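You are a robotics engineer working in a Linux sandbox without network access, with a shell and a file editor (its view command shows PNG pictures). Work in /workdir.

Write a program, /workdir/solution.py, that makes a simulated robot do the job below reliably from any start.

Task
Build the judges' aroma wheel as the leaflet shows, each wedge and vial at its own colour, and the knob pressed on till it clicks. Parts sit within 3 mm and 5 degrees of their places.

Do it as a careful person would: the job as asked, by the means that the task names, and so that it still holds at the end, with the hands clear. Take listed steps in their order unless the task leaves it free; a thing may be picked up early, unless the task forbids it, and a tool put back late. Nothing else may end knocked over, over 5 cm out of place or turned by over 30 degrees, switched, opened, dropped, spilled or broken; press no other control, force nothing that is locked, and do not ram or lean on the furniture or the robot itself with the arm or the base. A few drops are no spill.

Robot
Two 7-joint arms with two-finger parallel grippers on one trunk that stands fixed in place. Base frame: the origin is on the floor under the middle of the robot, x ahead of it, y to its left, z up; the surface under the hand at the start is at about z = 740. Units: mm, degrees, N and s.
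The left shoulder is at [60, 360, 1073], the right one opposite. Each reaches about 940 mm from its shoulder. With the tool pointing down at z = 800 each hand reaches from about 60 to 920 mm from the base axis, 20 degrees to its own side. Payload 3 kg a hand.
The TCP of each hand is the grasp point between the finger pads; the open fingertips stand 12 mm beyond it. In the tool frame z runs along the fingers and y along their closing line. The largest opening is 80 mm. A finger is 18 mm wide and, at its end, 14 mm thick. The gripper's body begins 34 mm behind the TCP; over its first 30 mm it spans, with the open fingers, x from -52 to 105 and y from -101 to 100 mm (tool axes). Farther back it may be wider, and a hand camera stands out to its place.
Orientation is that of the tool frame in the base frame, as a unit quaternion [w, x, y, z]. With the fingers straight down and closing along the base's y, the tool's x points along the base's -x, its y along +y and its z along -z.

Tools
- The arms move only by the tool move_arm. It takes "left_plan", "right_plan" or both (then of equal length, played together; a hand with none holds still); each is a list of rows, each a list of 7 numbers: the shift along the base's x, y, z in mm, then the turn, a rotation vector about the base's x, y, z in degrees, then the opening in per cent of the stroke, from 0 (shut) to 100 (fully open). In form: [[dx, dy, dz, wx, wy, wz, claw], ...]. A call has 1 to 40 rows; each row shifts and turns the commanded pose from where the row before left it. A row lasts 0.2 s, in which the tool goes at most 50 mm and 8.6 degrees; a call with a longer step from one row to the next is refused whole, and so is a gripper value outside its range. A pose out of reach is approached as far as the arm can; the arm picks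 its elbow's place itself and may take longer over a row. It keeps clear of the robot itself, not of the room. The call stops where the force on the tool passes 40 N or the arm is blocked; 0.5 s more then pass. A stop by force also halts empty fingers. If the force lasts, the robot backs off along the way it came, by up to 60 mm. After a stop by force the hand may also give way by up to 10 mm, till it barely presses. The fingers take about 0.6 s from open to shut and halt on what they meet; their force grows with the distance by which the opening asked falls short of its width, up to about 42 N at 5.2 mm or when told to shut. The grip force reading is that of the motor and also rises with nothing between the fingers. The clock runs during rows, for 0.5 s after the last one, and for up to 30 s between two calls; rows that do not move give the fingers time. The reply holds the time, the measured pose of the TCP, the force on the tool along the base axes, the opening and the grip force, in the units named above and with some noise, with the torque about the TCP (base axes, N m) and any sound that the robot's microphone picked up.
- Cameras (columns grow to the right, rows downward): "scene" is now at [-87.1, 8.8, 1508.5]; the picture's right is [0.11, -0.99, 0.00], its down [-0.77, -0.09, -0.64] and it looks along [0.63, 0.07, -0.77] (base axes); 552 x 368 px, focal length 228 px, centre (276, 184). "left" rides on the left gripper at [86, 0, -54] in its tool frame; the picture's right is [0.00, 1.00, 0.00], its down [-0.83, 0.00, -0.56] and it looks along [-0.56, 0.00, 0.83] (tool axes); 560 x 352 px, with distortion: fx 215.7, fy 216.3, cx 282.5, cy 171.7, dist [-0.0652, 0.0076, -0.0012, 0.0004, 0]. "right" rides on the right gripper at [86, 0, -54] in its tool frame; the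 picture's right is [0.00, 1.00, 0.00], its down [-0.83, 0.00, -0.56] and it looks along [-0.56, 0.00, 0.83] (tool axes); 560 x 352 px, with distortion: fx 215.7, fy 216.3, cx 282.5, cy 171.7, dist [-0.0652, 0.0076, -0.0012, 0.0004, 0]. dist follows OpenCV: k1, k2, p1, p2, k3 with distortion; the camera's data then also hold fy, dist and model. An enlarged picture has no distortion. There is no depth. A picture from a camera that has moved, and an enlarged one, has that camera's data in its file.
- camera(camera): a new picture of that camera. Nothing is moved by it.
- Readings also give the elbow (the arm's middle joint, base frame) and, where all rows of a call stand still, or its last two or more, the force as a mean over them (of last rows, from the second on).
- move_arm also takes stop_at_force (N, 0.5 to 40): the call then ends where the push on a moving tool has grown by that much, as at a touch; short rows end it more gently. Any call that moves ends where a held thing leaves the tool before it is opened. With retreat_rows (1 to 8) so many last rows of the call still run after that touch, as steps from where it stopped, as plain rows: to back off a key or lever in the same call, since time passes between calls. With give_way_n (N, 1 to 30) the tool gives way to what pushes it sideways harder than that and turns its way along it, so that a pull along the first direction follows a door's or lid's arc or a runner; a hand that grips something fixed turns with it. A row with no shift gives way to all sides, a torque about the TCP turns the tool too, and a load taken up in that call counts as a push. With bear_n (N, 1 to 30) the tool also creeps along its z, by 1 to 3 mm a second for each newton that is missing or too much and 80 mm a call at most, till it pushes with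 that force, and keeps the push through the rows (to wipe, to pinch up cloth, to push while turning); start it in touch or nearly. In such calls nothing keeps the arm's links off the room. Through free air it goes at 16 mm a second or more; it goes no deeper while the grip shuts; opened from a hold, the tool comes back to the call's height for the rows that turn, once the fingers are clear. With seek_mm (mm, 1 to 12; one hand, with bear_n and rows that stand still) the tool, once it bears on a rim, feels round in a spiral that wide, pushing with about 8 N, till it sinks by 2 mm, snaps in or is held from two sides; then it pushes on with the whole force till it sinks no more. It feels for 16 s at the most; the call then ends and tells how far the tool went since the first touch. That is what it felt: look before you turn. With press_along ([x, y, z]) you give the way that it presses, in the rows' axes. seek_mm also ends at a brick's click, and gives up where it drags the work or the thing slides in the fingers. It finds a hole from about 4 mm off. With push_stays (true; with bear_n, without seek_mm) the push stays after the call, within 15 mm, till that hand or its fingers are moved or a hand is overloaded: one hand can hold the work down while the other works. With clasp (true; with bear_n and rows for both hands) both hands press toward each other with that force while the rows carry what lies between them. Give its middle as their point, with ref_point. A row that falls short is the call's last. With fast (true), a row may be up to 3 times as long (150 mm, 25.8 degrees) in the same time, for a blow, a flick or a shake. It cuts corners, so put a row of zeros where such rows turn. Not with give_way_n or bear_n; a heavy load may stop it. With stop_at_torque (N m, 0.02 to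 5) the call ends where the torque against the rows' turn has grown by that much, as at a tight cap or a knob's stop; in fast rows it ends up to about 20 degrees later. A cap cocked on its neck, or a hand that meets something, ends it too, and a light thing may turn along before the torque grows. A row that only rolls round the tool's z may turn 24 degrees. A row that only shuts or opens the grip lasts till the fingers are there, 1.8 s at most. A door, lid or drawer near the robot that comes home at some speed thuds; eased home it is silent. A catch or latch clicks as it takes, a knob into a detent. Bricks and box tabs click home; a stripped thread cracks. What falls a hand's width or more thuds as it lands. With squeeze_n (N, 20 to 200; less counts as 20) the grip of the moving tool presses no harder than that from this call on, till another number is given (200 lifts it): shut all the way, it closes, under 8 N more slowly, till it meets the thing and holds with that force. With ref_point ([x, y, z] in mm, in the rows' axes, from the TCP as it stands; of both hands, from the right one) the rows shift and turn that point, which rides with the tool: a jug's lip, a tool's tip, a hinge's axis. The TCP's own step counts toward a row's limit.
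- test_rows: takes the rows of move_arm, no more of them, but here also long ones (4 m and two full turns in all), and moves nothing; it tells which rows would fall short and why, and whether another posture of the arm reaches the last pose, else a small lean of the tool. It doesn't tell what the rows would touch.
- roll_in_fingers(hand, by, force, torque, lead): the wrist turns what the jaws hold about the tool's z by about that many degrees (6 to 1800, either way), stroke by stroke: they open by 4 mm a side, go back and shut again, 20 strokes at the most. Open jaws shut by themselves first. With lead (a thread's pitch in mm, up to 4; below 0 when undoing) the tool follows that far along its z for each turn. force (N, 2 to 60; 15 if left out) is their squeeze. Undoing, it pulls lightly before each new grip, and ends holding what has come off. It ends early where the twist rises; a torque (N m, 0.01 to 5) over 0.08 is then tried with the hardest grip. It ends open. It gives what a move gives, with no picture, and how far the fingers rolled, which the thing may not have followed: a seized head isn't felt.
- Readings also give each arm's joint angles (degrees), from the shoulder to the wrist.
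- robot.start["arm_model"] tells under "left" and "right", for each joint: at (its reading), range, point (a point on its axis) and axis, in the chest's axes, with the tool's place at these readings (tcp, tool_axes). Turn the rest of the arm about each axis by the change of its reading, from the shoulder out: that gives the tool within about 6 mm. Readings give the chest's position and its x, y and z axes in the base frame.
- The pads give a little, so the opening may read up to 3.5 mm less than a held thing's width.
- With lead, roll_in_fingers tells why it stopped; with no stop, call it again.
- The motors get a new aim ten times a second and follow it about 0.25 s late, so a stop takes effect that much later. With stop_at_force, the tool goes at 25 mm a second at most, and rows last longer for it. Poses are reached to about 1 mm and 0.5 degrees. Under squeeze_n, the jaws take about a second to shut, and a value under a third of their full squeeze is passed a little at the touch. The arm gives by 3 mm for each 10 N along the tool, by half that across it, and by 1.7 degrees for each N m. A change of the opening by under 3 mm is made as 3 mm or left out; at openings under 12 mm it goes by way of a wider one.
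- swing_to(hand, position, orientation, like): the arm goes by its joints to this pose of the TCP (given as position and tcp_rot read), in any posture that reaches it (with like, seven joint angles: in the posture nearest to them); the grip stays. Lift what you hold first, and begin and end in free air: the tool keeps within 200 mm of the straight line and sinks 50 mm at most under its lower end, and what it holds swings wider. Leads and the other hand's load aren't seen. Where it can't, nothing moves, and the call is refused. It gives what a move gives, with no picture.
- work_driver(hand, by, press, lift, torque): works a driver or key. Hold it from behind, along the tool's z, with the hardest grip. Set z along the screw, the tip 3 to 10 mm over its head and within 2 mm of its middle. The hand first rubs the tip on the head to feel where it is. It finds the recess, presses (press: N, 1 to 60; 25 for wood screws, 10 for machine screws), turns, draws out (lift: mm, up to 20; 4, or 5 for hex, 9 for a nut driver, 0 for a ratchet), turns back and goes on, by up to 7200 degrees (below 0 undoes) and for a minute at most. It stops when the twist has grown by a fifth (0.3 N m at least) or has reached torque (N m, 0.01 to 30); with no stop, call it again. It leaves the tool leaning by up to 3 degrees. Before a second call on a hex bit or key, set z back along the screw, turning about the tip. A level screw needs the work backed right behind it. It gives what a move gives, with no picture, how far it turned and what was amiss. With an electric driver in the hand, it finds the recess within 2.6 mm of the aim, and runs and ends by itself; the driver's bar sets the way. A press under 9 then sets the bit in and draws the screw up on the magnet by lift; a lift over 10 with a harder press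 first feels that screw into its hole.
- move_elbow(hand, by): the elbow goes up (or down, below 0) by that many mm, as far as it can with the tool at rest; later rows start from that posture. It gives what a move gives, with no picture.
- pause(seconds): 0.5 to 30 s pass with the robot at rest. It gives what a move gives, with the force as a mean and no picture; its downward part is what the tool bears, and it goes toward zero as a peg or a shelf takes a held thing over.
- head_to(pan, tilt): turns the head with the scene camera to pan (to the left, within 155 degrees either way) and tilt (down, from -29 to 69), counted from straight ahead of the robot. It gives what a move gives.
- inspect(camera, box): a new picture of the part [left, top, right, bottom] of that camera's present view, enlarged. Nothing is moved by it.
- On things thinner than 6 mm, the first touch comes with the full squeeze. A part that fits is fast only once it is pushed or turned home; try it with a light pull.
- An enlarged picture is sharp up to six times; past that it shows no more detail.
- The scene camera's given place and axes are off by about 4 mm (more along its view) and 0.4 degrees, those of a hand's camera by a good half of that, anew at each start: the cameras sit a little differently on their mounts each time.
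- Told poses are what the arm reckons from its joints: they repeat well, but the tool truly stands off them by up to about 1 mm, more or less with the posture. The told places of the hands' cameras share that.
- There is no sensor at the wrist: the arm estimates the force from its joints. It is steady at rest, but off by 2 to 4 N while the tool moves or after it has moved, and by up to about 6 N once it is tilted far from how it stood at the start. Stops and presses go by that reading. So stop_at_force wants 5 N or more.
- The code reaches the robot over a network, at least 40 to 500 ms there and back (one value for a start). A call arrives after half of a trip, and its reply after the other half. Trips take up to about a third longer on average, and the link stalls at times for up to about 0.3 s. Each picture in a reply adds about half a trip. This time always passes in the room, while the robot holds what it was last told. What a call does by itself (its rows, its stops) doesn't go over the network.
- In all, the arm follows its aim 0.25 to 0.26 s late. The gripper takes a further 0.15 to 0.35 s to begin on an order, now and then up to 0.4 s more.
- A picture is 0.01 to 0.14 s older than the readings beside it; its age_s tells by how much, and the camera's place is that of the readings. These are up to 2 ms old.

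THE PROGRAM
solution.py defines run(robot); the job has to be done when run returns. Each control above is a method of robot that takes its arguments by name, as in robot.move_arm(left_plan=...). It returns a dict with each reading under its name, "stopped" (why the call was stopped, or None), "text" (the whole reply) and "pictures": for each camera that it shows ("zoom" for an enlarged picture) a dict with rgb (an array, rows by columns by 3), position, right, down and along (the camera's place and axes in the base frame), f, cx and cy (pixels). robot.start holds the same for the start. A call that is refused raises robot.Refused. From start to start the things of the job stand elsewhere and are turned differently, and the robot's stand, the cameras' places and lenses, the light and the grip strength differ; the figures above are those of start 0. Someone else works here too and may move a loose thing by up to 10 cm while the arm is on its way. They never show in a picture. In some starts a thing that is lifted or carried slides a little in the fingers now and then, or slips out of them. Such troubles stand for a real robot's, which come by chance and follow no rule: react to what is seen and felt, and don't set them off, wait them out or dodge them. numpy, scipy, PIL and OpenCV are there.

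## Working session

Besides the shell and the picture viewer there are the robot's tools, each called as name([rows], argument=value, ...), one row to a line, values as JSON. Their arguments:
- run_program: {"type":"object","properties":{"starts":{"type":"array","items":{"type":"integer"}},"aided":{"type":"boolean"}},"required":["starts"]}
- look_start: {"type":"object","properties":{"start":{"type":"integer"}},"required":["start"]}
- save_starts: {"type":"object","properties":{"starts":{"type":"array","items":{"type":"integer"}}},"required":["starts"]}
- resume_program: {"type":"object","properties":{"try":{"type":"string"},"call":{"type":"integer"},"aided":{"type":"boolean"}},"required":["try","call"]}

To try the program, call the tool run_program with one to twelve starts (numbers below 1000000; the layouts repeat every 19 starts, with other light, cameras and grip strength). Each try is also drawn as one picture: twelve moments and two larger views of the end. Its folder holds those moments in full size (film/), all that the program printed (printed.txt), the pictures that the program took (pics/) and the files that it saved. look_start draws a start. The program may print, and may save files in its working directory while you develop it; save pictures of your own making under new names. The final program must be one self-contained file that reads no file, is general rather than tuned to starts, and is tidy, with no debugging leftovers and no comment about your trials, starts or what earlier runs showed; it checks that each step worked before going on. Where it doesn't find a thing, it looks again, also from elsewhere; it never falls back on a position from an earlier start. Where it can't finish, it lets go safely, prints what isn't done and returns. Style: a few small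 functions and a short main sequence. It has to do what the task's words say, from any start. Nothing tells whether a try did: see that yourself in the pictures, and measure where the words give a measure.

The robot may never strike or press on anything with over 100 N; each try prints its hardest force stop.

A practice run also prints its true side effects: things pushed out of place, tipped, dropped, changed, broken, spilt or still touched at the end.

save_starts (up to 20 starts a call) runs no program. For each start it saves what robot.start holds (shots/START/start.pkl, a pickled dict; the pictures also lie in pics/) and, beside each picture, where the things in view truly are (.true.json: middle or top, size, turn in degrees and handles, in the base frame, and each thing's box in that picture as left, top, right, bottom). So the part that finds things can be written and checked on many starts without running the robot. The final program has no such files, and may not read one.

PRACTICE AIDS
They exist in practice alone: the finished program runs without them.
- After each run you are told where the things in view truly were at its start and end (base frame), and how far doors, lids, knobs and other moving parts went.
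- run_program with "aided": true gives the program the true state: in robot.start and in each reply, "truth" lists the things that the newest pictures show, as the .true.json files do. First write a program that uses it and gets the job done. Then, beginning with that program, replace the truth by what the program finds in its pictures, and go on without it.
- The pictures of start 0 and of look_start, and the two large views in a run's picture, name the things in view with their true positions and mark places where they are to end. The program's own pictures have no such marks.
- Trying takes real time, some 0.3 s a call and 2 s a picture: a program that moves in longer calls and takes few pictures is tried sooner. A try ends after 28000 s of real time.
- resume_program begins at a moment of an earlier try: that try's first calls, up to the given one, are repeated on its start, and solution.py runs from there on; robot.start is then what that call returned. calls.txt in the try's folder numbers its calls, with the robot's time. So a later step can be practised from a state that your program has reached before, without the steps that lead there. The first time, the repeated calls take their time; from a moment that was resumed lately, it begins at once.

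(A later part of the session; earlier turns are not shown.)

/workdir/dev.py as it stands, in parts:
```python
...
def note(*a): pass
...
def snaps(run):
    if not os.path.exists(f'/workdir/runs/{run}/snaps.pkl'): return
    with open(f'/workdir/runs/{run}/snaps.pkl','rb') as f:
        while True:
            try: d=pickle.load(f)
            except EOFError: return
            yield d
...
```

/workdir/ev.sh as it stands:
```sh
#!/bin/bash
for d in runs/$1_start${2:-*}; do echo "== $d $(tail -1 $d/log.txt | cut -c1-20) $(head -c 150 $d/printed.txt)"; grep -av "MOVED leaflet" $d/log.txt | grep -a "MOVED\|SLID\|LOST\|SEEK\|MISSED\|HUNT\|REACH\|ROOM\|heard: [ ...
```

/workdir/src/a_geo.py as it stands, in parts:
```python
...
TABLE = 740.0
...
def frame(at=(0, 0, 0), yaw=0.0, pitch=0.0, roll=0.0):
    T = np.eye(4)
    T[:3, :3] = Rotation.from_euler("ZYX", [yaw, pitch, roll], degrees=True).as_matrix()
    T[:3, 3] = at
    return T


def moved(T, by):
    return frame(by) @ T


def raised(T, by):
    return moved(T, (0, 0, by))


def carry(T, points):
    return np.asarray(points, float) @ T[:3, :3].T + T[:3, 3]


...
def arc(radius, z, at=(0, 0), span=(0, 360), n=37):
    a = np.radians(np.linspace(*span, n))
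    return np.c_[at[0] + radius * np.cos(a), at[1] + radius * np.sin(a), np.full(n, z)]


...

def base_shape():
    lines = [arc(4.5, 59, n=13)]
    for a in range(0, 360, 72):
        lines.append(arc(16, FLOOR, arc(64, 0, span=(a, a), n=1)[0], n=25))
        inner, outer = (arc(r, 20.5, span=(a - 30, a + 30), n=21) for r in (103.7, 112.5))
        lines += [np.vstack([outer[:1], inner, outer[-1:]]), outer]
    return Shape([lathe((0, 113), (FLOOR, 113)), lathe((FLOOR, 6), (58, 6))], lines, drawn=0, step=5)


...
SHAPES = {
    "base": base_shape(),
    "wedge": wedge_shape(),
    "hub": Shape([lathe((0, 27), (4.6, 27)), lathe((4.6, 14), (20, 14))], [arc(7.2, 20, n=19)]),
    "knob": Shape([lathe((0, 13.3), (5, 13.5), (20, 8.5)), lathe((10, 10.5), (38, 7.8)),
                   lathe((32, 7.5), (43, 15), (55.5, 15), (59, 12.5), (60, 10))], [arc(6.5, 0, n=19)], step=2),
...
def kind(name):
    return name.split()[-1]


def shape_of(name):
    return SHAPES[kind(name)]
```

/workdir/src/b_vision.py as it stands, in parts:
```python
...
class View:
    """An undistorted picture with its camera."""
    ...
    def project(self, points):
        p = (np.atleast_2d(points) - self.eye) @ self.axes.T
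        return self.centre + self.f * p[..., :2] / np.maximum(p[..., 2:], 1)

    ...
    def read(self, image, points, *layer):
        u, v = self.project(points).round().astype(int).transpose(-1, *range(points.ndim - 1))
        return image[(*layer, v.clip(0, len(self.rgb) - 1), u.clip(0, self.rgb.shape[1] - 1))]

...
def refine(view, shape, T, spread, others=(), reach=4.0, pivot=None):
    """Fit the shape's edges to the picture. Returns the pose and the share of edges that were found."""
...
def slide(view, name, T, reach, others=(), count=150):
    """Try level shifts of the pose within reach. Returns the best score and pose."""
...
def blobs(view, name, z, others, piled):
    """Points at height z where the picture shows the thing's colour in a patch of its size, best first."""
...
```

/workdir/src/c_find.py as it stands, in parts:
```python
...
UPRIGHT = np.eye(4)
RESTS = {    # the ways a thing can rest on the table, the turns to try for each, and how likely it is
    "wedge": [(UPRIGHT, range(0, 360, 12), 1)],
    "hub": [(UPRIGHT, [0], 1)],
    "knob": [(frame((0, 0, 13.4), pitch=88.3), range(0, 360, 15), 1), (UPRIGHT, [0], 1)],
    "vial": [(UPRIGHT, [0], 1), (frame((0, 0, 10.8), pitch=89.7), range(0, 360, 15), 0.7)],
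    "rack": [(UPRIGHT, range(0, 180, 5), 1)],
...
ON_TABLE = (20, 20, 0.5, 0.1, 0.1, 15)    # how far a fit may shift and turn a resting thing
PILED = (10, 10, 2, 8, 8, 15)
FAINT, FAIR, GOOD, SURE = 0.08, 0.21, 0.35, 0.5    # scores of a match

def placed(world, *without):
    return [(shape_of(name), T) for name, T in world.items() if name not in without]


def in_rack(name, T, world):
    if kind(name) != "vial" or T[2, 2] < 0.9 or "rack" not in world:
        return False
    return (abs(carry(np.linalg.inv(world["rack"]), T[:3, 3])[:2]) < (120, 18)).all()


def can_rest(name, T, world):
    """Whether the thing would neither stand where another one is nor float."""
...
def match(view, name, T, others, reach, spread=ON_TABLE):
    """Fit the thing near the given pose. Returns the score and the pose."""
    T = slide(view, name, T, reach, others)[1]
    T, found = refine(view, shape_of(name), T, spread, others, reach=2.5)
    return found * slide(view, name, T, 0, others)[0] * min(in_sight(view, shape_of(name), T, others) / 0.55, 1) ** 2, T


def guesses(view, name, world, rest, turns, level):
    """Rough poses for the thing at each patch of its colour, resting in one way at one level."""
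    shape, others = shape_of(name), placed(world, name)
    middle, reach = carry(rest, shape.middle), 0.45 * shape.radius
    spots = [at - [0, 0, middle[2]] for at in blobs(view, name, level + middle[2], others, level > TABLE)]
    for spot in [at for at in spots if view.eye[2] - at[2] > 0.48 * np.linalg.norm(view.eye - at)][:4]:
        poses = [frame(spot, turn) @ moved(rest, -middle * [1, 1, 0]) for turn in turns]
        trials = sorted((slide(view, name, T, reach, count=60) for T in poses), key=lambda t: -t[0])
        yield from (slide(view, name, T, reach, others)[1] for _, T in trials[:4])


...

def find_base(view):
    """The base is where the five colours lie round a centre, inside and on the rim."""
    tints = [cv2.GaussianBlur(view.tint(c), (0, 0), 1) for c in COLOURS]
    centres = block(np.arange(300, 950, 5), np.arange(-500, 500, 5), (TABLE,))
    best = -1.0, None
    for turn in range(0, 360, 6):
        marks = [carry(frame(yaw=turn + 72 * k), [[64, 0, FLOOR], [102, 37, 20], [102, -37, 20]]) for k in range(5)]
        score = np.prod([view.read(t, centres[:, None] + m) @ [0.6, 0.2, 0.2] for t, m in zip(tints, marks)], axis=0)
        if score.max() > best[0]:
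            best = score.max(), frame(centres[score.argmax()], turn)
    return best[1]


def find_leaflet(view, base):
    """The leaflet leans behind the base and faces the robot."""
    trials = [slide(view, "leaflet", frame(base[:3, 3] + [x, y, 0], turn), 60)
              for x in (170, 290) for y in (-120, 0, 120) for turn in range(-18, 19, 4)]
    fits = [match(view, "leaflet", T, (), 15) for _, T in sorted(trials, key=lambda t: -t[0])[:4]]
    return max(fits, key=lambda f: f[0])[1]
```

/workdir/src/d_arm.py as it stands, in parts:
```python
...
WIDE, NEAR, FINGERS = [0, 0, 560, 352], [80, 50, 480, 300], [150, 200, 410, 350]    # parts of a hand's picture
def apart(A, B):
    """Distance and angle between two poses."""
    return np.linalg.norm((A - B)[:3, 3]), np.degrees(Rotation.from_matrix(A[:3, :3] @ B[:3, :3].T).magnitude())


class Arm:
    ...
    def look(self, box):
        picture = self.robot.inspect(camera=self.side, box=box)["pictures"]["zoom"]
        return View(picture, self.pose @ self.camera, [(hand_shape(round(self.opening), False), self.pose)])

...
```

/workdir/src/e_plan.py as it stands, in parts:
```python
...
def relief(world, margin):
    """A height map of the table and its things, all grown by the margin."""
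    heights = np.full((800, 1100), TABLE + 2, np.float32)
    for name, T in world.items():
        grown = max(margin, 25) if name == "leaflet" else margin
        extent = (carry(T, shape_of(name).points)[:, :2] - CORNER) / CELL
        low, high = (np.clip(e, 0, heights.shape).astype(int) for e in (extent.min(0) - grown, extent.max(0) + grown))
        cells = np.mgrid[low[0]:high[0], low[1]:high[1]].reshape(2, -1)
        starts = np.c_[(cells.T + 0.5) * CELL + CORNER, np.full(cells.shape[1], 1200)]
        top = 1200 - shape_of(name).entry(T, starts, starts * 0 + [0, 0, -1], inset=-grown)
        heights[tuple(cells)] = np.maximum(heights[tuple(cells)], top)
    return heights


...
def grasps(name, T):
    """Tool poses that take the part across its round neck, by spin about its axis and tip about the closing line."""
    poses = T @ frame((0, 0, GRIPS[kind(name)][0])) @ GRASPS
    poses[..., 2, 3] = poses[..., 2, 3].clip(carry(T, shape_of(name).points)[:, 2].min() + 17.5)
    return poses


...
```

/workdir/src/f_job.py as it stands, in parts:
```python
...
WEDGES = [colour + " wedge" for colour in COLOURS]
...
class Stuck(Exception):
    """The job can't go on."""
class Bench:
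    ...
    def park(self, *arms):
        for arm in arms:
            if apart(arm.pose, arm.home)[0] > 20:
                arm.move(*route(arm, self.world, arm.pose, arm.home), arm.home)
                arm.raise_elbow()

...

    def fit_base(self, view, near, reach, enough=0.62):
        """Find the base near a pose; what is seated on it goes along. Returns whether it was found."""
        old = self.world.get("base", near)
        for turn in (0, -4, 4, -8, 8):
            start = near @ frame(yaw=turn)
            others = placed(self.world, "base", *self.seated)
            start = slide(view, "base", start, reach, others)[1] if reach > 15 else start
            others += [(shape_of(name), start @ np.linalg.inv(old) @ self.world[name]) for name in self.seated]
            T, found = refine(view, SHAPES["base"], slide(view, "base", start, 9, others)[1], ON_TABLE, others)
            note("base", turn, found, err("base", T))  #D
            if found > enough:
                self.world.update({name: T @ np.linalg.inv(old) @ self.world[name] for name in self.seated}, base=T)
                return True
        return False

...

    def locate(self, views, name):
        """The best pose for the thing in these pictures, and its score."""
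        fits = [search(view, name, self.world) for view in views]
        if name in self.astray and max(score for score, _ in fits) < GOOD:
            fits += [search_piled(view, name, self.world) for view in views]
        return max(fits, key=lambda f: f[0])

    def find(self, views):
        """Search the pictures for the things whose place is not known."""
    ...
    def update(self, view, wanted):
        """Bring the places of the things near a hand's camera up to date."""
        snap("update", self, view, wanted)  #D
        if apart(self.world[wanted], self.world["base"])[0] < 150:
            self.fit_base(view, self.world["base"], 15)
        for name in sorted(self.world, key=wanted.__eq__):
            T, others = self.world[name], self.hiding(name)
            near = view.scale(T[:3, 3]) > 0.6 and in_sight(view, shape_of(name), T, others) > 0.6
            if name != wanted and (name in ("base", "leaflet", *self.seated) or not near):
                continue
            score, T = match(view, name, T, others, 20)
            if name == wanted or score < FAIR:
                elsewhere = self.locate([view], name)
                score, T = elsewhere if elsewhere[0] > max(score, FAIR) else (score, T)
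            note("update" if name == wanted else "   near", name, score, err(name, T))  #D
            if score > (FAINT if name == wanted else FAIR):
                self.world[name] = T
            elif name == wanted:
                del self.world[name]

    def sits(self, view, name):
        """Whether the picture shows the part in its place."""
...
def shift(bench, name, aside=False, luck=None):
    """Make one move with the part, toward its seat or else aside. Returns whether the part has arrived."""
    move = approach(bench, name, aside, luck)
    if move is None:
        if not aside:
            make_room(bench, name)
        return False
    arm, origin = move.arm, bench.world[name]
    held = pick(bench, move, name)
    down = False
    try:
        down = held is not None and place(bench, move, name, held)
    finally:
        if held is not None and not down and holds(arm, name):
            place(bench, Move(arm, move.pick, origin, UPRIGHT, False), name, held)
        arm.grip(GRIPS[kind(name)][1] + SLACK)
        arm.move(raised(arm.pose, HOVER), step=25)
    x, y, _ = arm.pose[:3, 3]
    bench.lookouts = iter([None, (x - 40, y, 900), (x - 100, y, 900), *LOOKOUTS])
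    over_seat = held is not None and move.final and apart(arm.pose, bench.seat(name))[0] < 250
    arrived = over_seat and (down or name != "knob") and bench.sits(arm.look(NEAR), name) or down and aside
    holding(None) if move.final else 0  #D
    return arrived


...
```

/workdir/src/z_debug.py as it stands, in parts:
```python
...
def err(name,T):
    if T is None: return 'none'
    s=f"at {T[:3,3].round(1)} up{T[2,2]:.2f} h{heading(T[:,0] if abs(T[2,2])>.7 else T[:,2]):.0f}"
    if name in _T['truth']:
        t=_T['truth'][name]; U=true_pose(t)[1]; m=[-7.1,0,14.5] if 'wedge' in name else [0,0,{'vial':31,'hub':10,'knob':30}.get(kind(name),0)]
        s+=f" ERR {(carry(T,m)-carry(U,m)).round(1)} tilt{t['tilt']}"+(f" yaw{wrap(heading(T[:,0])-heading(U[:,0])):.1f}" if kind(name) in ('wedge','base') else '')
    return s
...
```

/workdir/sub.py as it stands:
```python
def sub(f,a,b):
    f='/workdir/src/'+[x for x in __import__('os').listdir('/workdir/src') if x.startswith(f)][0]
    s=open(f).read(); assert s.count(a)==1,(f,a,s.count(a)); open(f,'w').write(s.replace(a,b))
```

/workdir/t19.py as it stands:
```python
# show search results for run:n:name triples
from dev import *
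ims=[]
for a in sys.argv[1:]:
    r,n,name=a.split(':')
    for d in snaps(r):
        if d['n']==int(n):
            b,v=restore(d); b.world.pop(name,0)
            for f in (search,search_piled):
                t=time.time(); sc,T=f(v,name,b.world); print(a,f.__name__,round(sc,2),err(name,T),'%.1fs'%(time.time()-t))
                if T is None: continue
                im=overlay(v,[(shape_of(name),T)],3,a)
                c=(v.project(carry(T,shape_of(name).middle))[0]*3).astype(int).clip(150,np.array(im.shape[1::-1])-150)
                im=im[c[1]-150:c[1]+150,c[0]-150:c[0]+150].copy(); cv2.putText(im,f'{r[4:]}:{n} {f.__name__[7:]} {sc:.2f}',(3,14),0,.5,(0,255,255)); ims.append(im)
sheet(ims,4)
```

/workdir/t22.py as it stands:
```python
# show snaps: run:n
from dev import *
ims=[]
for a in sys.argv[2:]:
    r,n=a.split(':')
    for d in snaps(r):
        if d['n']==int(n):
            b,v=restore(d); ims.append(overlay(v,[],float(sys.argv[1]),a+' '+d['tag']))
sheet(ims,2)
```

```bash
cd /workdir; N=16 W=150 ./ev.sh 018 | grep -av "SLID\|LOST\|HUNT\|ROOM"; python - <<'E'
from dev import *
T=frame((0,0,740))@RESTS['knob'][0][0]; print(carry(T,SHAPES['knob'].points)[:,2].min())
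E
```

```text
== runs/018_start31 [213 478s 820r] end Stopped: the knob would not go into its place. Not done: knob, brown vial, green vial, yellow vial, red vial, purple vial.
[19 40s 65r] SABOTAGE purple wedge [654.4  94.8 837.8] [ -6.9 160.8  97.8]
[86 184s 260r]   move left 23 {} [633.7 216.8 837.6] F[-1.5, 0.1, 0.3] o0.0 J[22, 26, -7, 125, 15, 21, -28] stopped in row 11 (left hand): the held th
[104 225s 321r] SABOTAGE green wedge [713.1 -28.4 838.4] [51.7 37.7 98.4]
[164 352s 522r] PUSH gap hub [ 0.1 -0.5 -0.4]
== runs/018_start35 [256 526s 839r] end Stopped: the knob would not go into its place. Not done: knob, brown vial, green vial, yellow vial, red vial, purple vial.
[34 71s 105r] SABOTAGE red wedge [ 716.5 -311.4  838.3] [  56.2 -211.1   98.5]
[67 135s 189r] MISSED yellow wedge
[72 141s 197r] MOVED yellow wedge [573.0, 80.0, 754.0] 0 -> [633.0, 149.0, 754.0] 0
[81 157s 216r]   move right 14 {} [641.9 111.4 838.3] F[-0.3, 1.5, 0.9] o0.0 J[25, 53, 17, 75, -5, 53, -83] stopped in row 4 (right hand): the held th
[113 224s 316r] SABOTAGE green wedge [619.5  41.4 837.6] [-40.6 142.1  97.5]
[149 299s 424r] SABOTAGE brown wedge [678.9  27.4 838.9] [ 18.7 128.4  98.6]
[184 375s 541r] SABOTAGE hub [ 594.5 -339.8  850.7] [ -65.5 -239.3  110.9]
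== runs/018_start37 [381 939s 1591r] end Stopped: the brown vial would not go into its place. Not done: brown vial, green vial, yellow vial, red vial, purple vial.
[19 37s 70r] SABOTAGE purple wedge [704.4 196.5 837.2] [-13.7 244.2  97.1]
[69 138s 221r] SABOTAGE yellow wedge [679.5 -15.7 836.6] [-30.5  34.1  95.9]
[109 213s 342r] SABOTAGE green wedge [637.9 163.7 838. ] [-72.  214.6  97.3]
[163 311s 508r] PUSH gap hub [ 0.5 -0.  -2.3]
[174 329s 539r] SABOTAGE knob [ 716.2 -100.6  891.1] [  5.8 -49.8 150.1]
== runs/018_start38 [163 333s 624r] end Stopped: the knob would not go into its place. Not done: knob, brown vial, green vial, yellow vial, red vial, purple vial.
[81 157s 228r] SABOTAGE brown wedge [596.5  78.6 837.4] [-13.7  79.1  97.2]
[111 215s 310r] SABOTAGE knob [ 700.4 -481.3  849.6] [  91.1 -481.4  109.9]
== runs/018_start39 [106 244s 412r] end Stopped: the yellow wedge is not to be found. Not done: yellow wedge, green wedge, brown wedge, hub, knob, brown vial, green vial, yellow vial, red vi
[35 77s 107r] SABOTAGE red wedge [ 690.2 -111.1  832.3] [-19.7 -60.9  91.2]
[50 101s 136r] SABOTAGE yellow wedge [742.9 -76.2 837.5] [ 33.5 -26.1  96.5]
== runs/018_start40 [148 309s 597r] end Stopped: the knob would not go into its place. Not done: knob, brown vial, green vial, yellow vial, red vial, purple vial.
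== runs/018_start41 [290 699s 1068r] end Stopped: the brown vial is not to be found. Not done: brown vial, green vial, yellow vial, red vial, purple vial.
[23 50s 74r] PUSH gap purple wedge [-0.1  0.6 -0.5]
[34 73s 100r] MISSED red wedge
[39 79s 105r] MOVED red wedge [751.0, -247.0, 754.0] 0 -> [810.0, -312.0, 754.0] 0
[47 94s 120r] SABOTAGE red wedge [ 765.5 -276.4  838. ] [ 154.8 -225.7   97.2]
[129 265s 354r] SABOTAGE hub [ 762.2 -369.8  839.2] [ 152.1 -319.8   98.1]
[186 391s 559r] SEEK gap knob [0.4 0.5 0.5]
[202 424s 619r] SEEK gap brown vial [ 4.4  2.2 -0.4]
[211 444s 652r] MISSED brown vial
[219 461s 682r] MISSED brown vial
== runs/018_start42 [155 395s 633r] end Stopped: the yellow wedge is not to be found. Not done: yellow wedge, green wedge, brown wedge, hub, knob, brown vial, green vial, yellow vial, red vi
[19 43s 59r] SABOTAGE purple wedge [773.2 138.4 837.2] [169.2 284.5  97.3]
[38 87s 116r] MISSED purple wedge
[43 93s 122r] MOVED purple wedge [778.0, 140.0, 754.0] 0 -> [868.0, 106.0, 754.0] 0
[86 188s 245r] SABOTAGE yellow wedge [ 643.3 -151.3  838.3] [33.6 -1.4 97.7]
== runs/018_start43 [293 707s 1111r] end Stopped: the knob would not go into its place. Not done: knob, brown vial, green vial, yellow vial, red vial, purple vial.
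[19 44s 76r] SABOTAGE purple wedge [628.  129.1 837.7] [ 11.  278.5  97.7]
[69 163s 239r] SABOTAGE red wedge [ 643.4 -323.5  837.9] [  32.6 -171.9   97.3]
[104 238s 347r] SABOTAGE yellow wedge [ 659.9 -187.7  838.6] [ 50.6 -37.5  98.9]
[118 266s 384r] SABOTAGE green wedge [621.1 -69.1 836.9] [11.5 79.8 96.9]
[143 334s 504r] SEEK gap green wedge [-0.4 -3.2 -1.9]
[155 360s 540r] SABOTAGE brown wedge [597.9 -14.4 838. ] [-11.3 135.7  97.7]
== runs/018_start44 [273 593s 939r] end Stopped: the knob would not go into its place. Not done: knob, brown vial, green vial, yellow vial, red vial, purple vial.
[18 38s 62r] MISSED purple wedge
[23 44s 70r] MOVED purple wedge [840.0, 359.0, 754.0] 0 -> [853.0, 293.0, 754.0] 0
[60 126s 179r] SABOTAGE red wedge [ 784.1 -227.6  839.5] [  23.9 -126.9   99.5]
[128 277s 400r] SABOTAGE green wedge [535.4 189.2 838.8] [-224.7  290.    98.3]
[167 360s 528r] SABOTAGE brown wedge [550.2 -40.6 831. ] [-210.1   60.3   90.3]
[201 434s 639r] SABOTAGE hub [ 804.8 -261.8  851.7] [  44.6 -160.6  111.3]
739.682250593869
```

```bash
cd /workdir && grep -a "^\[8[1-9] " runs/018_start38/log.txt | cut -c1-200; echo; grep -a "^\[\(19[7-9]\|20[0-9]\|21[0-9]\) " runs/018_start41/log.txt | grep -av "near\|plan" | cut -c1-230; echo; N=40 W=150 ./ev.sh 018 37 | tail -22
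```

```text
[81 157s 228r] SABOTAGE brown wedge [596.5  78.6 837.4] [-13.7  79.1  97.2]
[82 158s 229r]   stay left 41.60 {} [596.4  78.7 837.3] 41.60 F[-2.7, 1.4, 1.3] o41.6 J[0, 33, 28, 114, -24, 39, -113] 
[83 160s 230r]   stay left 0 {} [596.4  78.7 837.3] 0.00 F[-2.7, 1.4, 1.2] o0.0 J[0, 33, 28, 114, -24, 39, -113] 
[83 160s 230r] LOST brown wedge
[85 161s 233r]   stay left 48 {} [596.4  78.6 837.3] 47.70 F[-2.8, 1.4, 1.2] o47.7 J[0, 33, 28, 114, -24, 39, -113] 
[86 163s 234r]   move left 5 {} [596.3  78.2 922.2] F[-1.3, 0.4, 0.3] o47.7 J[-4, 24, 33, 114, -17, 48, -117] 
[87 163s 236r] base 0 0.74 at [611.7  -1.9 740.4] up1.00 h180 ERR [ 1.7 -1.9  0.4] tilt0 yaw-0.1
[87 163s 236r] check brown wedge 0.08 [-0.4 -0.7 -0.   0.2  0.1  0.1] at [593.   58.3 754.5] up1.00 h108 ERR [ -2.7 -20.4  -6. ] tilt3 yaw-4.1
[87 163s 236r] DONE brown wedge
[87 163s 237r] plan hub right cost 2.99 tip 10 to [611.7  -1.9 764.4] 1.00
[88 169s 242r]   move left 22 {} [ 400.6  599.7 1079.5] F[-0.4, 1.3, 0.2] o47.7 J[-47, -31, 8, 152, 24, 46, -54] 

[197 410s 586r]   stay right 0 {} [ 619.9 -253.5  795.2] 21.40 F[0.5, 2.1, 1.3] o21.4 J[17, 30, -6, 122, 6, 27, -73] 
[198 413s 592r]   move right 13 {} [583.7   8.  882.6] F[1.1, 1.8, -0.3] o21.4 J[35, 29, 0, 107, 0, 44, -50] 
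[199 413s 594r] held [91.6 82.1 81.8 75.4 65.2 70.7 53.2 72.7 69.4 67.8] [ 0.1  0.2  0.2 -0.2  0.1  0.1] at [583.7   8.4 827.2] up1.00 h5 ERR [-0.1  0.3 -0.8] tilt0
[199 413s 594r] base 0 0.86 at [610.7 -49.1 739.8] up1.00 h-173 ERR [ 0.7  0.9 -0.2] tilt0 yaw6.8
[199 413s 594r] socket 0.46 at [584.9   7.8 753.7] up1.00 h113 ERR [-4.4 -1.6  0.3] tilt0 yaw5.4
[200 417s 598r]   move right 4 {'stop_at_force': 10} [584.1   8.2 843. ] F[0.8, 1.4, 0.3] o21.4 J[36, 33, 0, 107, 0, 40, -49] 
[201 418s 602r]   move right 11 {'stop_at_force': 8} [584.3   8.6 838. ] F[2.2, 1.9, 1.8] o21.4 J[35, 34, 0, 107, -1, 39, -49] stopped in row 5 (right hand): FORCE tool got
[201 418s 602r] gap brown vial [ 0.1  0.7 19.7]
[202 424s 619r]   stay right 0 {'bear_n': 10, 'seek_mm': 4, 'press_along': [0, 0, -1]} [588.6  10.1 817.9] 21.40 F[1.8, 1.1, 0.7] o21.4 J[35, 37, 0, 106, -1, 37, -49] the right tool went since the first touch: [4.2, 1.4, -19.9] st
[202 424s 619r] SEEK gap brown vial [ 4.4  2.2 -0.4]
[203 426s 623r]   stay right 36 {} [588.6  10.1 817.9] 36.30 F[2.0, 1.4, -0.2] o36.3 J[35, 37, 0, 106, -1, 37, -49] 
[204 428s 625r]   move right 5 {} [588.6  10.2 902.4] F[2.1, 3.0, -0.5] o36.3 J[34, 28, 1, 106, -1, 46, -49] 
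[205 428s 626r] base 0 0.91 at [610.5 -49.  739.6] up1.00 h-174 ERR [ 0.5  1.  -0.4] tilt0 yaw5.7
[205 428s 626r] check brown vial 0.08 [-1.8 -1.6 -0.   0.1 -0.1 -0. ] at [587.6   7.7 762.7] up1.00 h114 ERR [-1.3 -2.4 -0.3] tilt0
[207 430s 628r]   move right 2 {} [589.3  10.2 902.3] F[1.0, 2.7, -1.1] o36.3 J[34, 28, 1, 105, -1, 46, -49] 
[208 430s 629r] base 0 0.90 at [609.8 -48.8 739.6] up1.00 h-177 ERR [-0.2  1.2 -0.4] tilt0 yaw3.1
[208 430s 643r] update brown vial 0.14 at [609.9   0.3 762.5] up1.00 h5 ERR [20.7 -9.7 -0.5] tilt0
[210 440s 649r]   move right 2 {} [609.7  -0.4 902.7] F[1.9, 2.5, -0.5] o36.3 J[32, 30, 1, 103, -1, 47, -52] 
[211 444s 652r]   move right 10 {'stop_at_force': 12} [610.    0.9 837.4] F[1.2, 2.7, 1.1] o36.3 J[32, 36, 1, 102, -1, 41, -51] stopped in row 9 (right hand): FORCE tool got
[211 444s 652r] MISSED brown vial
[212 445s 654r]   stay right 36 {} [609.8   0.9 837.4] 36.30 F[1.2, 2.3, -0.1] o36.3 J[32, 36, 1, 102, -1, 41, -51] 
[213 446s 655r]   move right 5 {} [609.7   0.5 922. ] F[0.5, 2.7, -1.9] o36.3 J[32, 28, 2, 102, -1, 50, -51] 
[215 448s 658r]   move right 2 {} [609.6   0.6 902.6] F[2.3, 3.2, 1.0] o36.3 J[32, 30, 2, 102, -2, 47, -51] 
[216 448s 659r] base 0 0.90 at [609.9 -48.6 739.7] up1.00 h180 ERR [-0.1  1.4 -0.3] tilt0 yaw-0.0
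[216 448s 672r] update brown vial 0.15 at [613.4  -1.5 762.5] up1.00 h5 ERR [ 23.2 -11.5  -0.5] tilt0
[218 457s 678r]   move right 2 {} [612.7  -1.7 902.4] F[0.4, 2.9, -1.1] o36.3 J[31, 30, 2, 102, -1, 48, -51] 
[219 461s 682r]   move right 10 {'stop_at_force': 12} [613.9  -1.  837.2] F[0.1, 3.7, 0.7] o36.3 J[31, 37, 2, 102, -2, 41, -50] stopped in row 9 (right hand): FORCE tool got
[219 461s 682r] MISSED brown vial

[179 335s 546r] HUNT knob
[185 340s 594r] ROOM knob
[193 386s 687r] HUNT knob
[206 426s 746r] SLID [52.6 90.8 87.7 90.  52.1 54.1 49.1 22.7 23.9 22.4] [ 2.8 -1.  -4.8 -0.5 -3.9 -5.1] at [504.3 190.  800.4] up1.00 h114 ERR [-0.1 
[244 510s 894r] SEEK gap brown vial [ 0.7 -0.1 19.3]
[249 533s 961r] SEEK gap brown vial [ 0.2 -0.2 19.1]
[250 534s 963r] SABOTAGE brown vial [676.9   5.6 878.4] [-34.   55.8 137.7]
[252 537s 968r] LOST brown vial
[256 540s 972r] HUNT brown vial
[265 570s 1025r] HUNT brown vial
[276 609s 1083r] ROOM brown vial
[285 644s 1140r] ROOM brown vial
[294 680s 1202r] HUNT brown vial
[304 716s 1258r] HUNT brown vial
[306 724s 1273r] ROOM brown vial
[319 770s 1340r] MISSED brown vial
[327 785s 1369r] MISSED brown vial
[335 801s 1392r] MISSED brown vial
[343 816s 1419r] MISSED brown vial
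[352 835s 1457r] HUNT brown vial
[361 872s 1511r] HUNT brown vial
[378 933s 1585r] MISSED brown vial
```

```bash
cd /workdir && cat > t26.py <<'E'
# list snaps of a run
from dev import *
for r in sys.argv[1:]: print(r,[(d['n'],d['tag'][0]) for d in snaps(r)][-45:])
E
python t26.py 018_start38 018_start39 018_start42 018_start41 018_start37
```

```text
018_start38 [(11, 'f'), (11, 'f'), (14, 'u'), (20, 'p'), (25, 'c'), (31, 'u'), (38, 'p'), (43, 'c'), (46, 'u'), (52, 'p'), (57, 'c'), (61, 'u'), (67, 'p'), (72, 'c'), (76, 'u'), (84, 'l'), (87, 'c'), (91, 'u'), (98, 'p'), (103, 'c'), (106, 'u'), (114, 'l'), (123, 'f'), (123, 'f'), (128, 'f'), (128, 'f'), (133, 'f'), (133, 'f'), (138, 'f'), (138, 'f'), (143, 'f'), (143, 'f'), (148, 'f'), (148, 'f'), (153, 'f'), (153, 'f'), (158, 'f'), (158, 'f'), (163, 'f'), (163, 'f')]
018_start39 [(11, 'f'), (11, 'f'), (14, 'u'), (21, 'p'), (26, 'c'), (30, 'u'), (38, 'l'), (41, 'c'), (45, 'u'), (53, 'l'), (56, 'c'), (63, 'f'), (63, 'f'), (66, 'f'), (68, 'f'), (74, 'f'), (74, 'f'), (77, 'f'), (79, 'f'), (83, 'f'), (85, 'f'), (88, 'f'), (90, 'f'), (93, 'u'), (98, 'f'), (100, 'f'), (106, 'f'), (106, 'f')]
018_start42 [(11, 'f'), (11, 'f'), (14, 'u'), (22, 'l'), (30, 'f'), (30, 'f'), (34, 'u'), (43, 'u'), (46, 'u'), (52, 'p'), (57, 'c'), (62, 'u'), (65, 'u'), (72, 'p'), (77, 'c'), (81, 'u'), (89, 'l'), (92, 'c'), (99, 'f'), (99, 'f'), (103, 'u'), (106, 'f'), (109, 'f'), (115, 'f'), (115, 'f'), (119, 'u'), (121, 'f'), (123, 'f'), (128, 'f'), (130, 'f'), (135, 'f'), (137, 'f'), (141, 'f'), (143, 'f'), (149, 'f'), (149, 'f'), (153, 'u')]
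018_start41 [(105, 'c'), (108, 'u'), (115, 'p'), (120, 'c'), (124, 'u'), (132, 'l'), (140, 'f'), (140, 'f'), (143, 'u'), (149, 'p'), (154, 'c'), (160, 'f'), (160, 'f'), (163, 'u'), (170, 'p'), (177, 'u'), (183, 'p'), (190, 'c'), (193, 'u'), (199, 'p'), (205, 'c'), (208, 'u'), (216, 'u'), (227, 'u'), (233, 'f'), (233, 'f'), (236, 'f'), (239, 'f'), (245, 'f'), (245, 'f'), (248, 'f'), (252, 'u'), (254, 'f'), (258, 'f'), (264, 'f'), (264, 'f'), (266, 'f'), (269, 'f'), (276, 'f'), (276, 'f'), (278, 'f'), (282, 'f'), (284, 'f'), (290, 'f'), (290, 'f')]
018_start37 [(193, 'u'), (196, 'f'), (199, 'u'), (206, 'p'), (215, 'u'), (220, 'u'), (226, 'p'), (232, 'c'), (235, 'u'), (241, 'p'), (246, 'p'), (253, 'l'), (256, 'c'), (262, 'f'), (262, 'f'), (265, 'u'), (269, 'f'), (271, 'f'), (276, 'u'), (282, 'f'), (282, 'f'), (285, 'u'), (291, 'f'), (291, 'f'), (294, 'u'), (300, 'f'), (300, 'f'), (304, 'u'), (306, 'f'), (313, 'f'), (313, 'f'), (316, 'u'), (324, 'u'), (332, 'u'), (340, 'u'), (348, 'u'), (352, 'u'), (358, 'f'), (358, 'f'), (361, 'u'), (363, 'f'), (365, 'f'), (372, 'f'), (372, 'f'), (375, 'u')]
```

```bash
cd /workdir && python t22.py 1.3 018_start39:53 018_start39:93 018_start42:89 018_start42:103 018_start37:253 018_start37:285
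```

```text
(no output)
```

View /tmp/m.png

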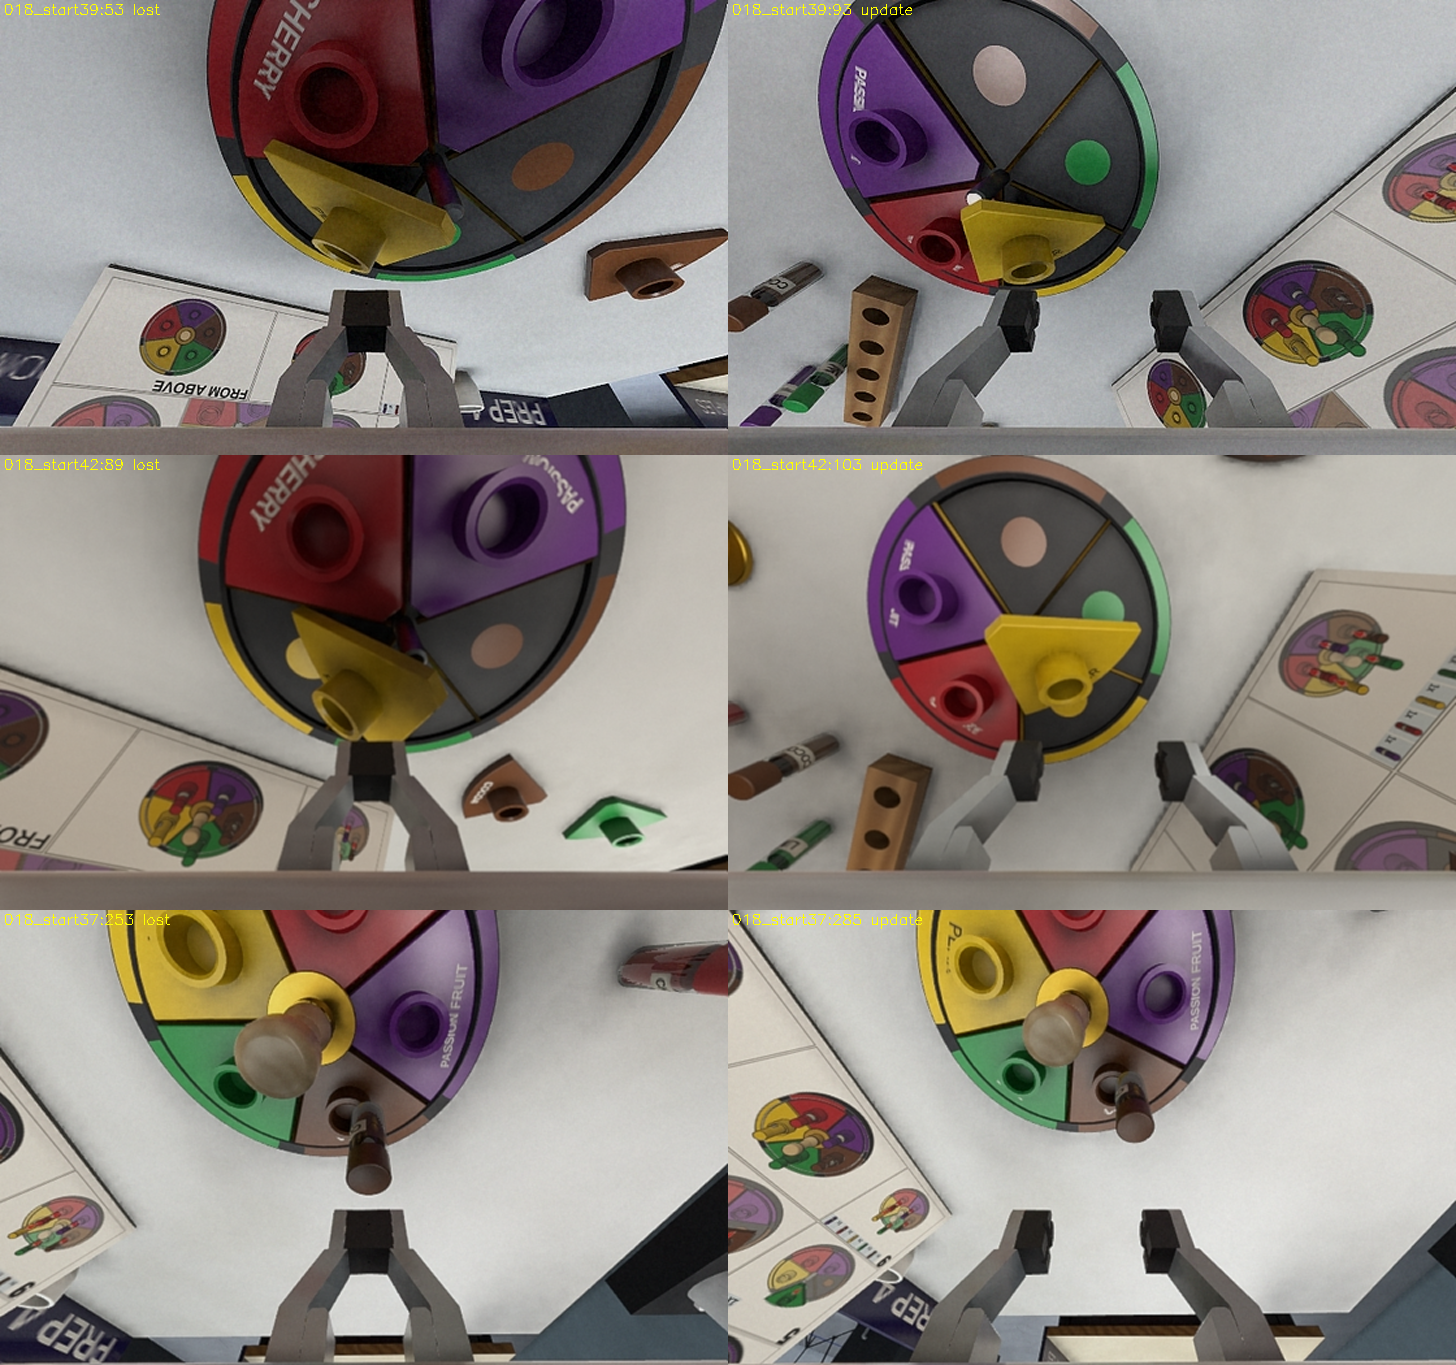

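```bash
cd /workdir && python - <<'E'
from sub import sub
sub('a','''def base_shape():
    lines = [arc(4.5, 59, n=13)]
''','''def base_shape(wedges=()):
    """The base, with the sockets of the wedges that sit on it at these poses."""
    lines = [arc(4.5, 59, n=13), *(carry(T, arc(radius, 29, n=25)) for T in wedges for radius in (13.5, 17))]
''')
sub('e','clip(carry(T, shape_of(name).points)[:, 2].min() + 17.5)','clip(carry(T, shape_of(name).points)[:, 2].clip(TABLE).min() + 17.5)')
sub('e','TABLE + 2, np.float32','TABLE + 1.5, np.float32')
s=open('src/c_find.py').read()
a=s.index('def guesses'); b=s.index('def find_base')
s=s[:a]+'''def guesses(view, name, world, attitudes, level):
    """Rough poses for the thing at each patch of its colour, resting at this level in one of the attitudes."""
    shape, others = shape_of(name), placed(world, name)
    spots = blobs(view, name, level + carry(attitudes[0], shape.middle)[2], others, level > TABLE)
    for spot in [at for at in spots if view.eye[2] - at[2] > 0.48 * np.linalg.norm(view.eye - at)][:4]:
        poses = [moved(T, spot - carry(T, shape.middle)) for T in attitudes]
        trials = sorted((slide(view, name, T, 0.45 * shape.radius, count=60) for T in poses), key=lambda t: -t[0])
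        yield from (slide(view, name, T, 0.45 * shape.radius, others) for _, T in trials[:4])


def search(view, name, world):
    """The best pose for the thing on the table or in the rack, and its score."""
    best = 0.0, None
    for rest, turns, odds in RESTS[kind(name)]:
        for _, T in guesses(view, name, world, [frame(yaw=turn) @ rest for turn in turns], TABLE):
            score, T = match(view, name, raised(T, 5 * in_rack(name, T, world)), placed(world, name), 8)
            if odds * score > best[0] and can_rest(name, T, world):
                best = odds * score, T
            if best[0] > SURE:
                return best
    return best


def search_piled(view, name, world):
    """The best pose for a part that has fallen onto other things, and its score."""
    others, trials, fits = placed(world, name), [], [(0.0, None)]
    for rest, turns, _ in RESTS[kind(name)]:
        leans = [(p, r) for p in LEANS for r in (LEANS if rest is UPRIGHT else [0]) if np.hypot(p, r) < 45]
        attitudes = [frame((0, 0, 0), turn, *lean) @ rest for turn in turns for lean in leans]
        trials += [trial for level in (12, 23, 34, 44) for trial in guesses(view, name, world, attitudes, TABLE + level)]
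    for _, T in sorted(trials, key=lambda t: -t[0])[:24]:
        score, T = match(view, name, match(view, name, T, others, 6, PILED)[1], others, 0, PILED)
        if can_rest(name, T, world):
            fits.append((0.9 * score, T))
    return max(fits, key=lambda f: f[0])


'''+s[b:]
s=s.replace('PILED = (10, 10, 2, 8, 8, 15)\n','PILED, LEANS = (10, 10, 2, 8, 8, 15), (0, 18, -18, 36, -36)\n')
open('src/c_find.py','w').write(s)
s=open('src/f_job.py').read()
a=s.index('    def fit_base'); b=s.index('    def locate')
s=s[:a]+'''    def fit_base(self, view, near, reach, enough=0.6):
        """Find the base near a pose; what is seated on it goes along. Returns whether it was found."""
        riders = {name: np.linalg.inv(self.world["base"]) @ self.world[name] for name in self.seated}
        shape, fits = base_shape([riders[name] for name in WEDGES if name in riders]), []
        for turn in (0, -5, 5, -10, 10):
            others = placed(self.world, "base", *riders)
            T = slide(view, "base", near @ frame(yaw=turn), reach, others)[1]
            others += [(shape_of(name), raised(T @ where, -1.5)) for name, where in riders.items()]
            fits.append(refine(view, shape, slide(view, "base", T, 6, others)[1], ON_TABLE, others))
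        T, found = max(fits, key=lambda f: f[1])
        note("base", np.array([f[1] for f in fits]) * 100, found, err("base", T))  #D
        if found > enough:
            self.world.update({name: T @ where for name, where in riders.items()}, base=T)
        return found > enough

    def scene_tile(self, whole, point):
        size = np.array(whole.rgb.shape[1::-1])
        half = size * whole.f / 1400
        middle = whole.project(point)[0].clip(half, size - half)
        box = np.r_[middle - half, middle + half].round().astype(int).tolist()
        return View(self.robot.inspect(camera="scene", box=box)["pictures"]["zoom"])

    def survey(self):
        """With both arms aside, find everything in the head camera's pictures."""
        self.park(*self.arms)
        before = dict(self.world)
        for pan, tilt in ((0, 50), (-15, 45), (15, 55)):
            self.robot.head_to(pan=pan, tilt=tilt)
            whole = View(self.robot.camera(camera="scene")["pictures"]["scene"])
            base = find_base(whole)
            views = [self.scene_tile(whole, base[:3, 3] + by) for by in ([120, 0, 60], [-100, -340, 0], [-100, 300, 0])]
            if self.fit_base(views[0], base, 9, enough=0.4):
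                break
        else:
            raise Stuck("the base is not to be seen")
        if before and apart(before["base"], self.world["base"])[0] < 25:    # the hands' cameras knew it better
            for view in views:
                view.eye += (before["base"] - self.world["base"])[:3, 3]
            self.world = before
        self.world = {name: self.world[name] for name in ("base", *self.seated)}
        self.world["leaflet"] = find_leaflet(views[0], self.world["base"])
        self.find(views[1:])

'''+s[b:]
open('src/f_job.py','w').write(s)
sub('f','''    arrived = over_seat and (down or name != "knob") and bench.sits(arm.look(NEAR), name) or down and aside
''','''    arrived = (aside or over_seat and bench.sits(arm.look(NEAR), name)) and down
''')
sub('f','''            score, T = match(view, name, T, others, 20)
            if name == wanted or''','''            score, T = max((match(view, name, T, others, reach) for reach in (3, 20)), key=lambda f: f[0])
            if name == wanted or''')
E
python t19.py "018_start39:53:yellow wedge" "018_start39:93:yellow wedge" "018_start42:89:yellow wedge" "018_start42:103:yellow wedge" "018_start37:253:brown vial" "018_start37:285:brown vial" "018_start42:99:yellow wedge" "017_start31:238:purple vial" | cut -c1-170
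```

```text
018_start39:53:yellow wedge search 0.0 none 0.1s
018_start39:53:yellow wedge search_piled 0.3 at [742.1 -77.5 773.8] up0.83 h-38 ERR [-0.7 -0.  -0.3] tilt33 yaw-1.4 6.5s
018_start39:93:yellow wedge search 0.0 none 0.4s
018_start39:93:yellow wedge search_piled 0.42 at [742.4 -77.1 773.8] up0.83 h-39 ERR [-0.3  0.2 -0.2] tilt33 yaw-1.9 6.2s
018_start42:89:yellow wedge search 0.0 none 0.1s
018_start42:89:yellow wedge search_piled 0.23 at [ 640.8 -152.4  782.6] up0.73 h-15 ERR [-3.4  0.1  3.7] tilt42 yaw13.8 6.6s
018_start42:103:yellow wedge search 0.01 at [ 361.8 -194.6  740. ] up1.00 h-144 ERR [-278.4  -32.5  -39.5] tilt42 yaw-115.3 0.6s
018_start42:103:yellow wedge search_piled 0.36 at [ 643.6 -152.1  779. ] up0.74 h-20 ERR [-0.1  1.3  0.3] tilt42 yaw9.1 11.3s
018_start37:253:brown vial search 0.08 at [670.4  52.5 740. ] up1.00 h1 ERR [ -5.6  46.5 -43. ] tilt0 0.9s
018_start37:253:brown vial search_piled 0.16 at [623.5 -48.8 779.9] up0.27 h54 ERR [-34.9 -30.6 -25.7] tilt0 7.4s
018_start37:285:brown vial search 0.05 at [613.9  48.2 750.8] up0.01 h11 ERR [-31.6  47.9 -63. ] tilt0 1.0s
018_start37:285:brown vial search_piled 0.32 at [683.6  55.6 773.4] up0.81 h9 ERR [  4.2  31.8 -15.5] tilt0 7.2s
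018_start42:99:yellow wedge search 0.03 at [ 355.2 -167.5  740. ] up1.00 h-36 ERR [-296.5   -5.3  -39.5] tilt42 yaw-6.7 0.4s
018_start42:99:yellow wedge search_piled 0.27 at [ 631.8 -147.7  783.3] up0.75 h-11 ERR [-12.5   4.9   4.4] tilt42 yaw18.1 12.4s
018_start42:99:yellow wedge search 0.04 at [ 347.2 -182.2  740. ] up1.00 h-23 ERR [-305.3  -21.4  -39.5] tilt42 yaw5.8 0.4s
018_start42:99:yellow wedge search_piled 0.26 at [ 672.9 -162.7  755.2] up0.94 h135 ERR [ 35.5 -12.4 -27.6] tilt42 yaw163.7 13.0s
017_start31:238:purple vial search 0.08 at [ 579.8 -349.4  745. ] up1.00 h1 ERR [-14.2  11.6   3. ] tilt90 0.6s
017_start31:238:purple vial search_piled 0.2 at [ 592.9 -392.2  770.3] up0.03 h91 ERR [-1.5 -0.2 -1.8] tilt90 5.2s
```

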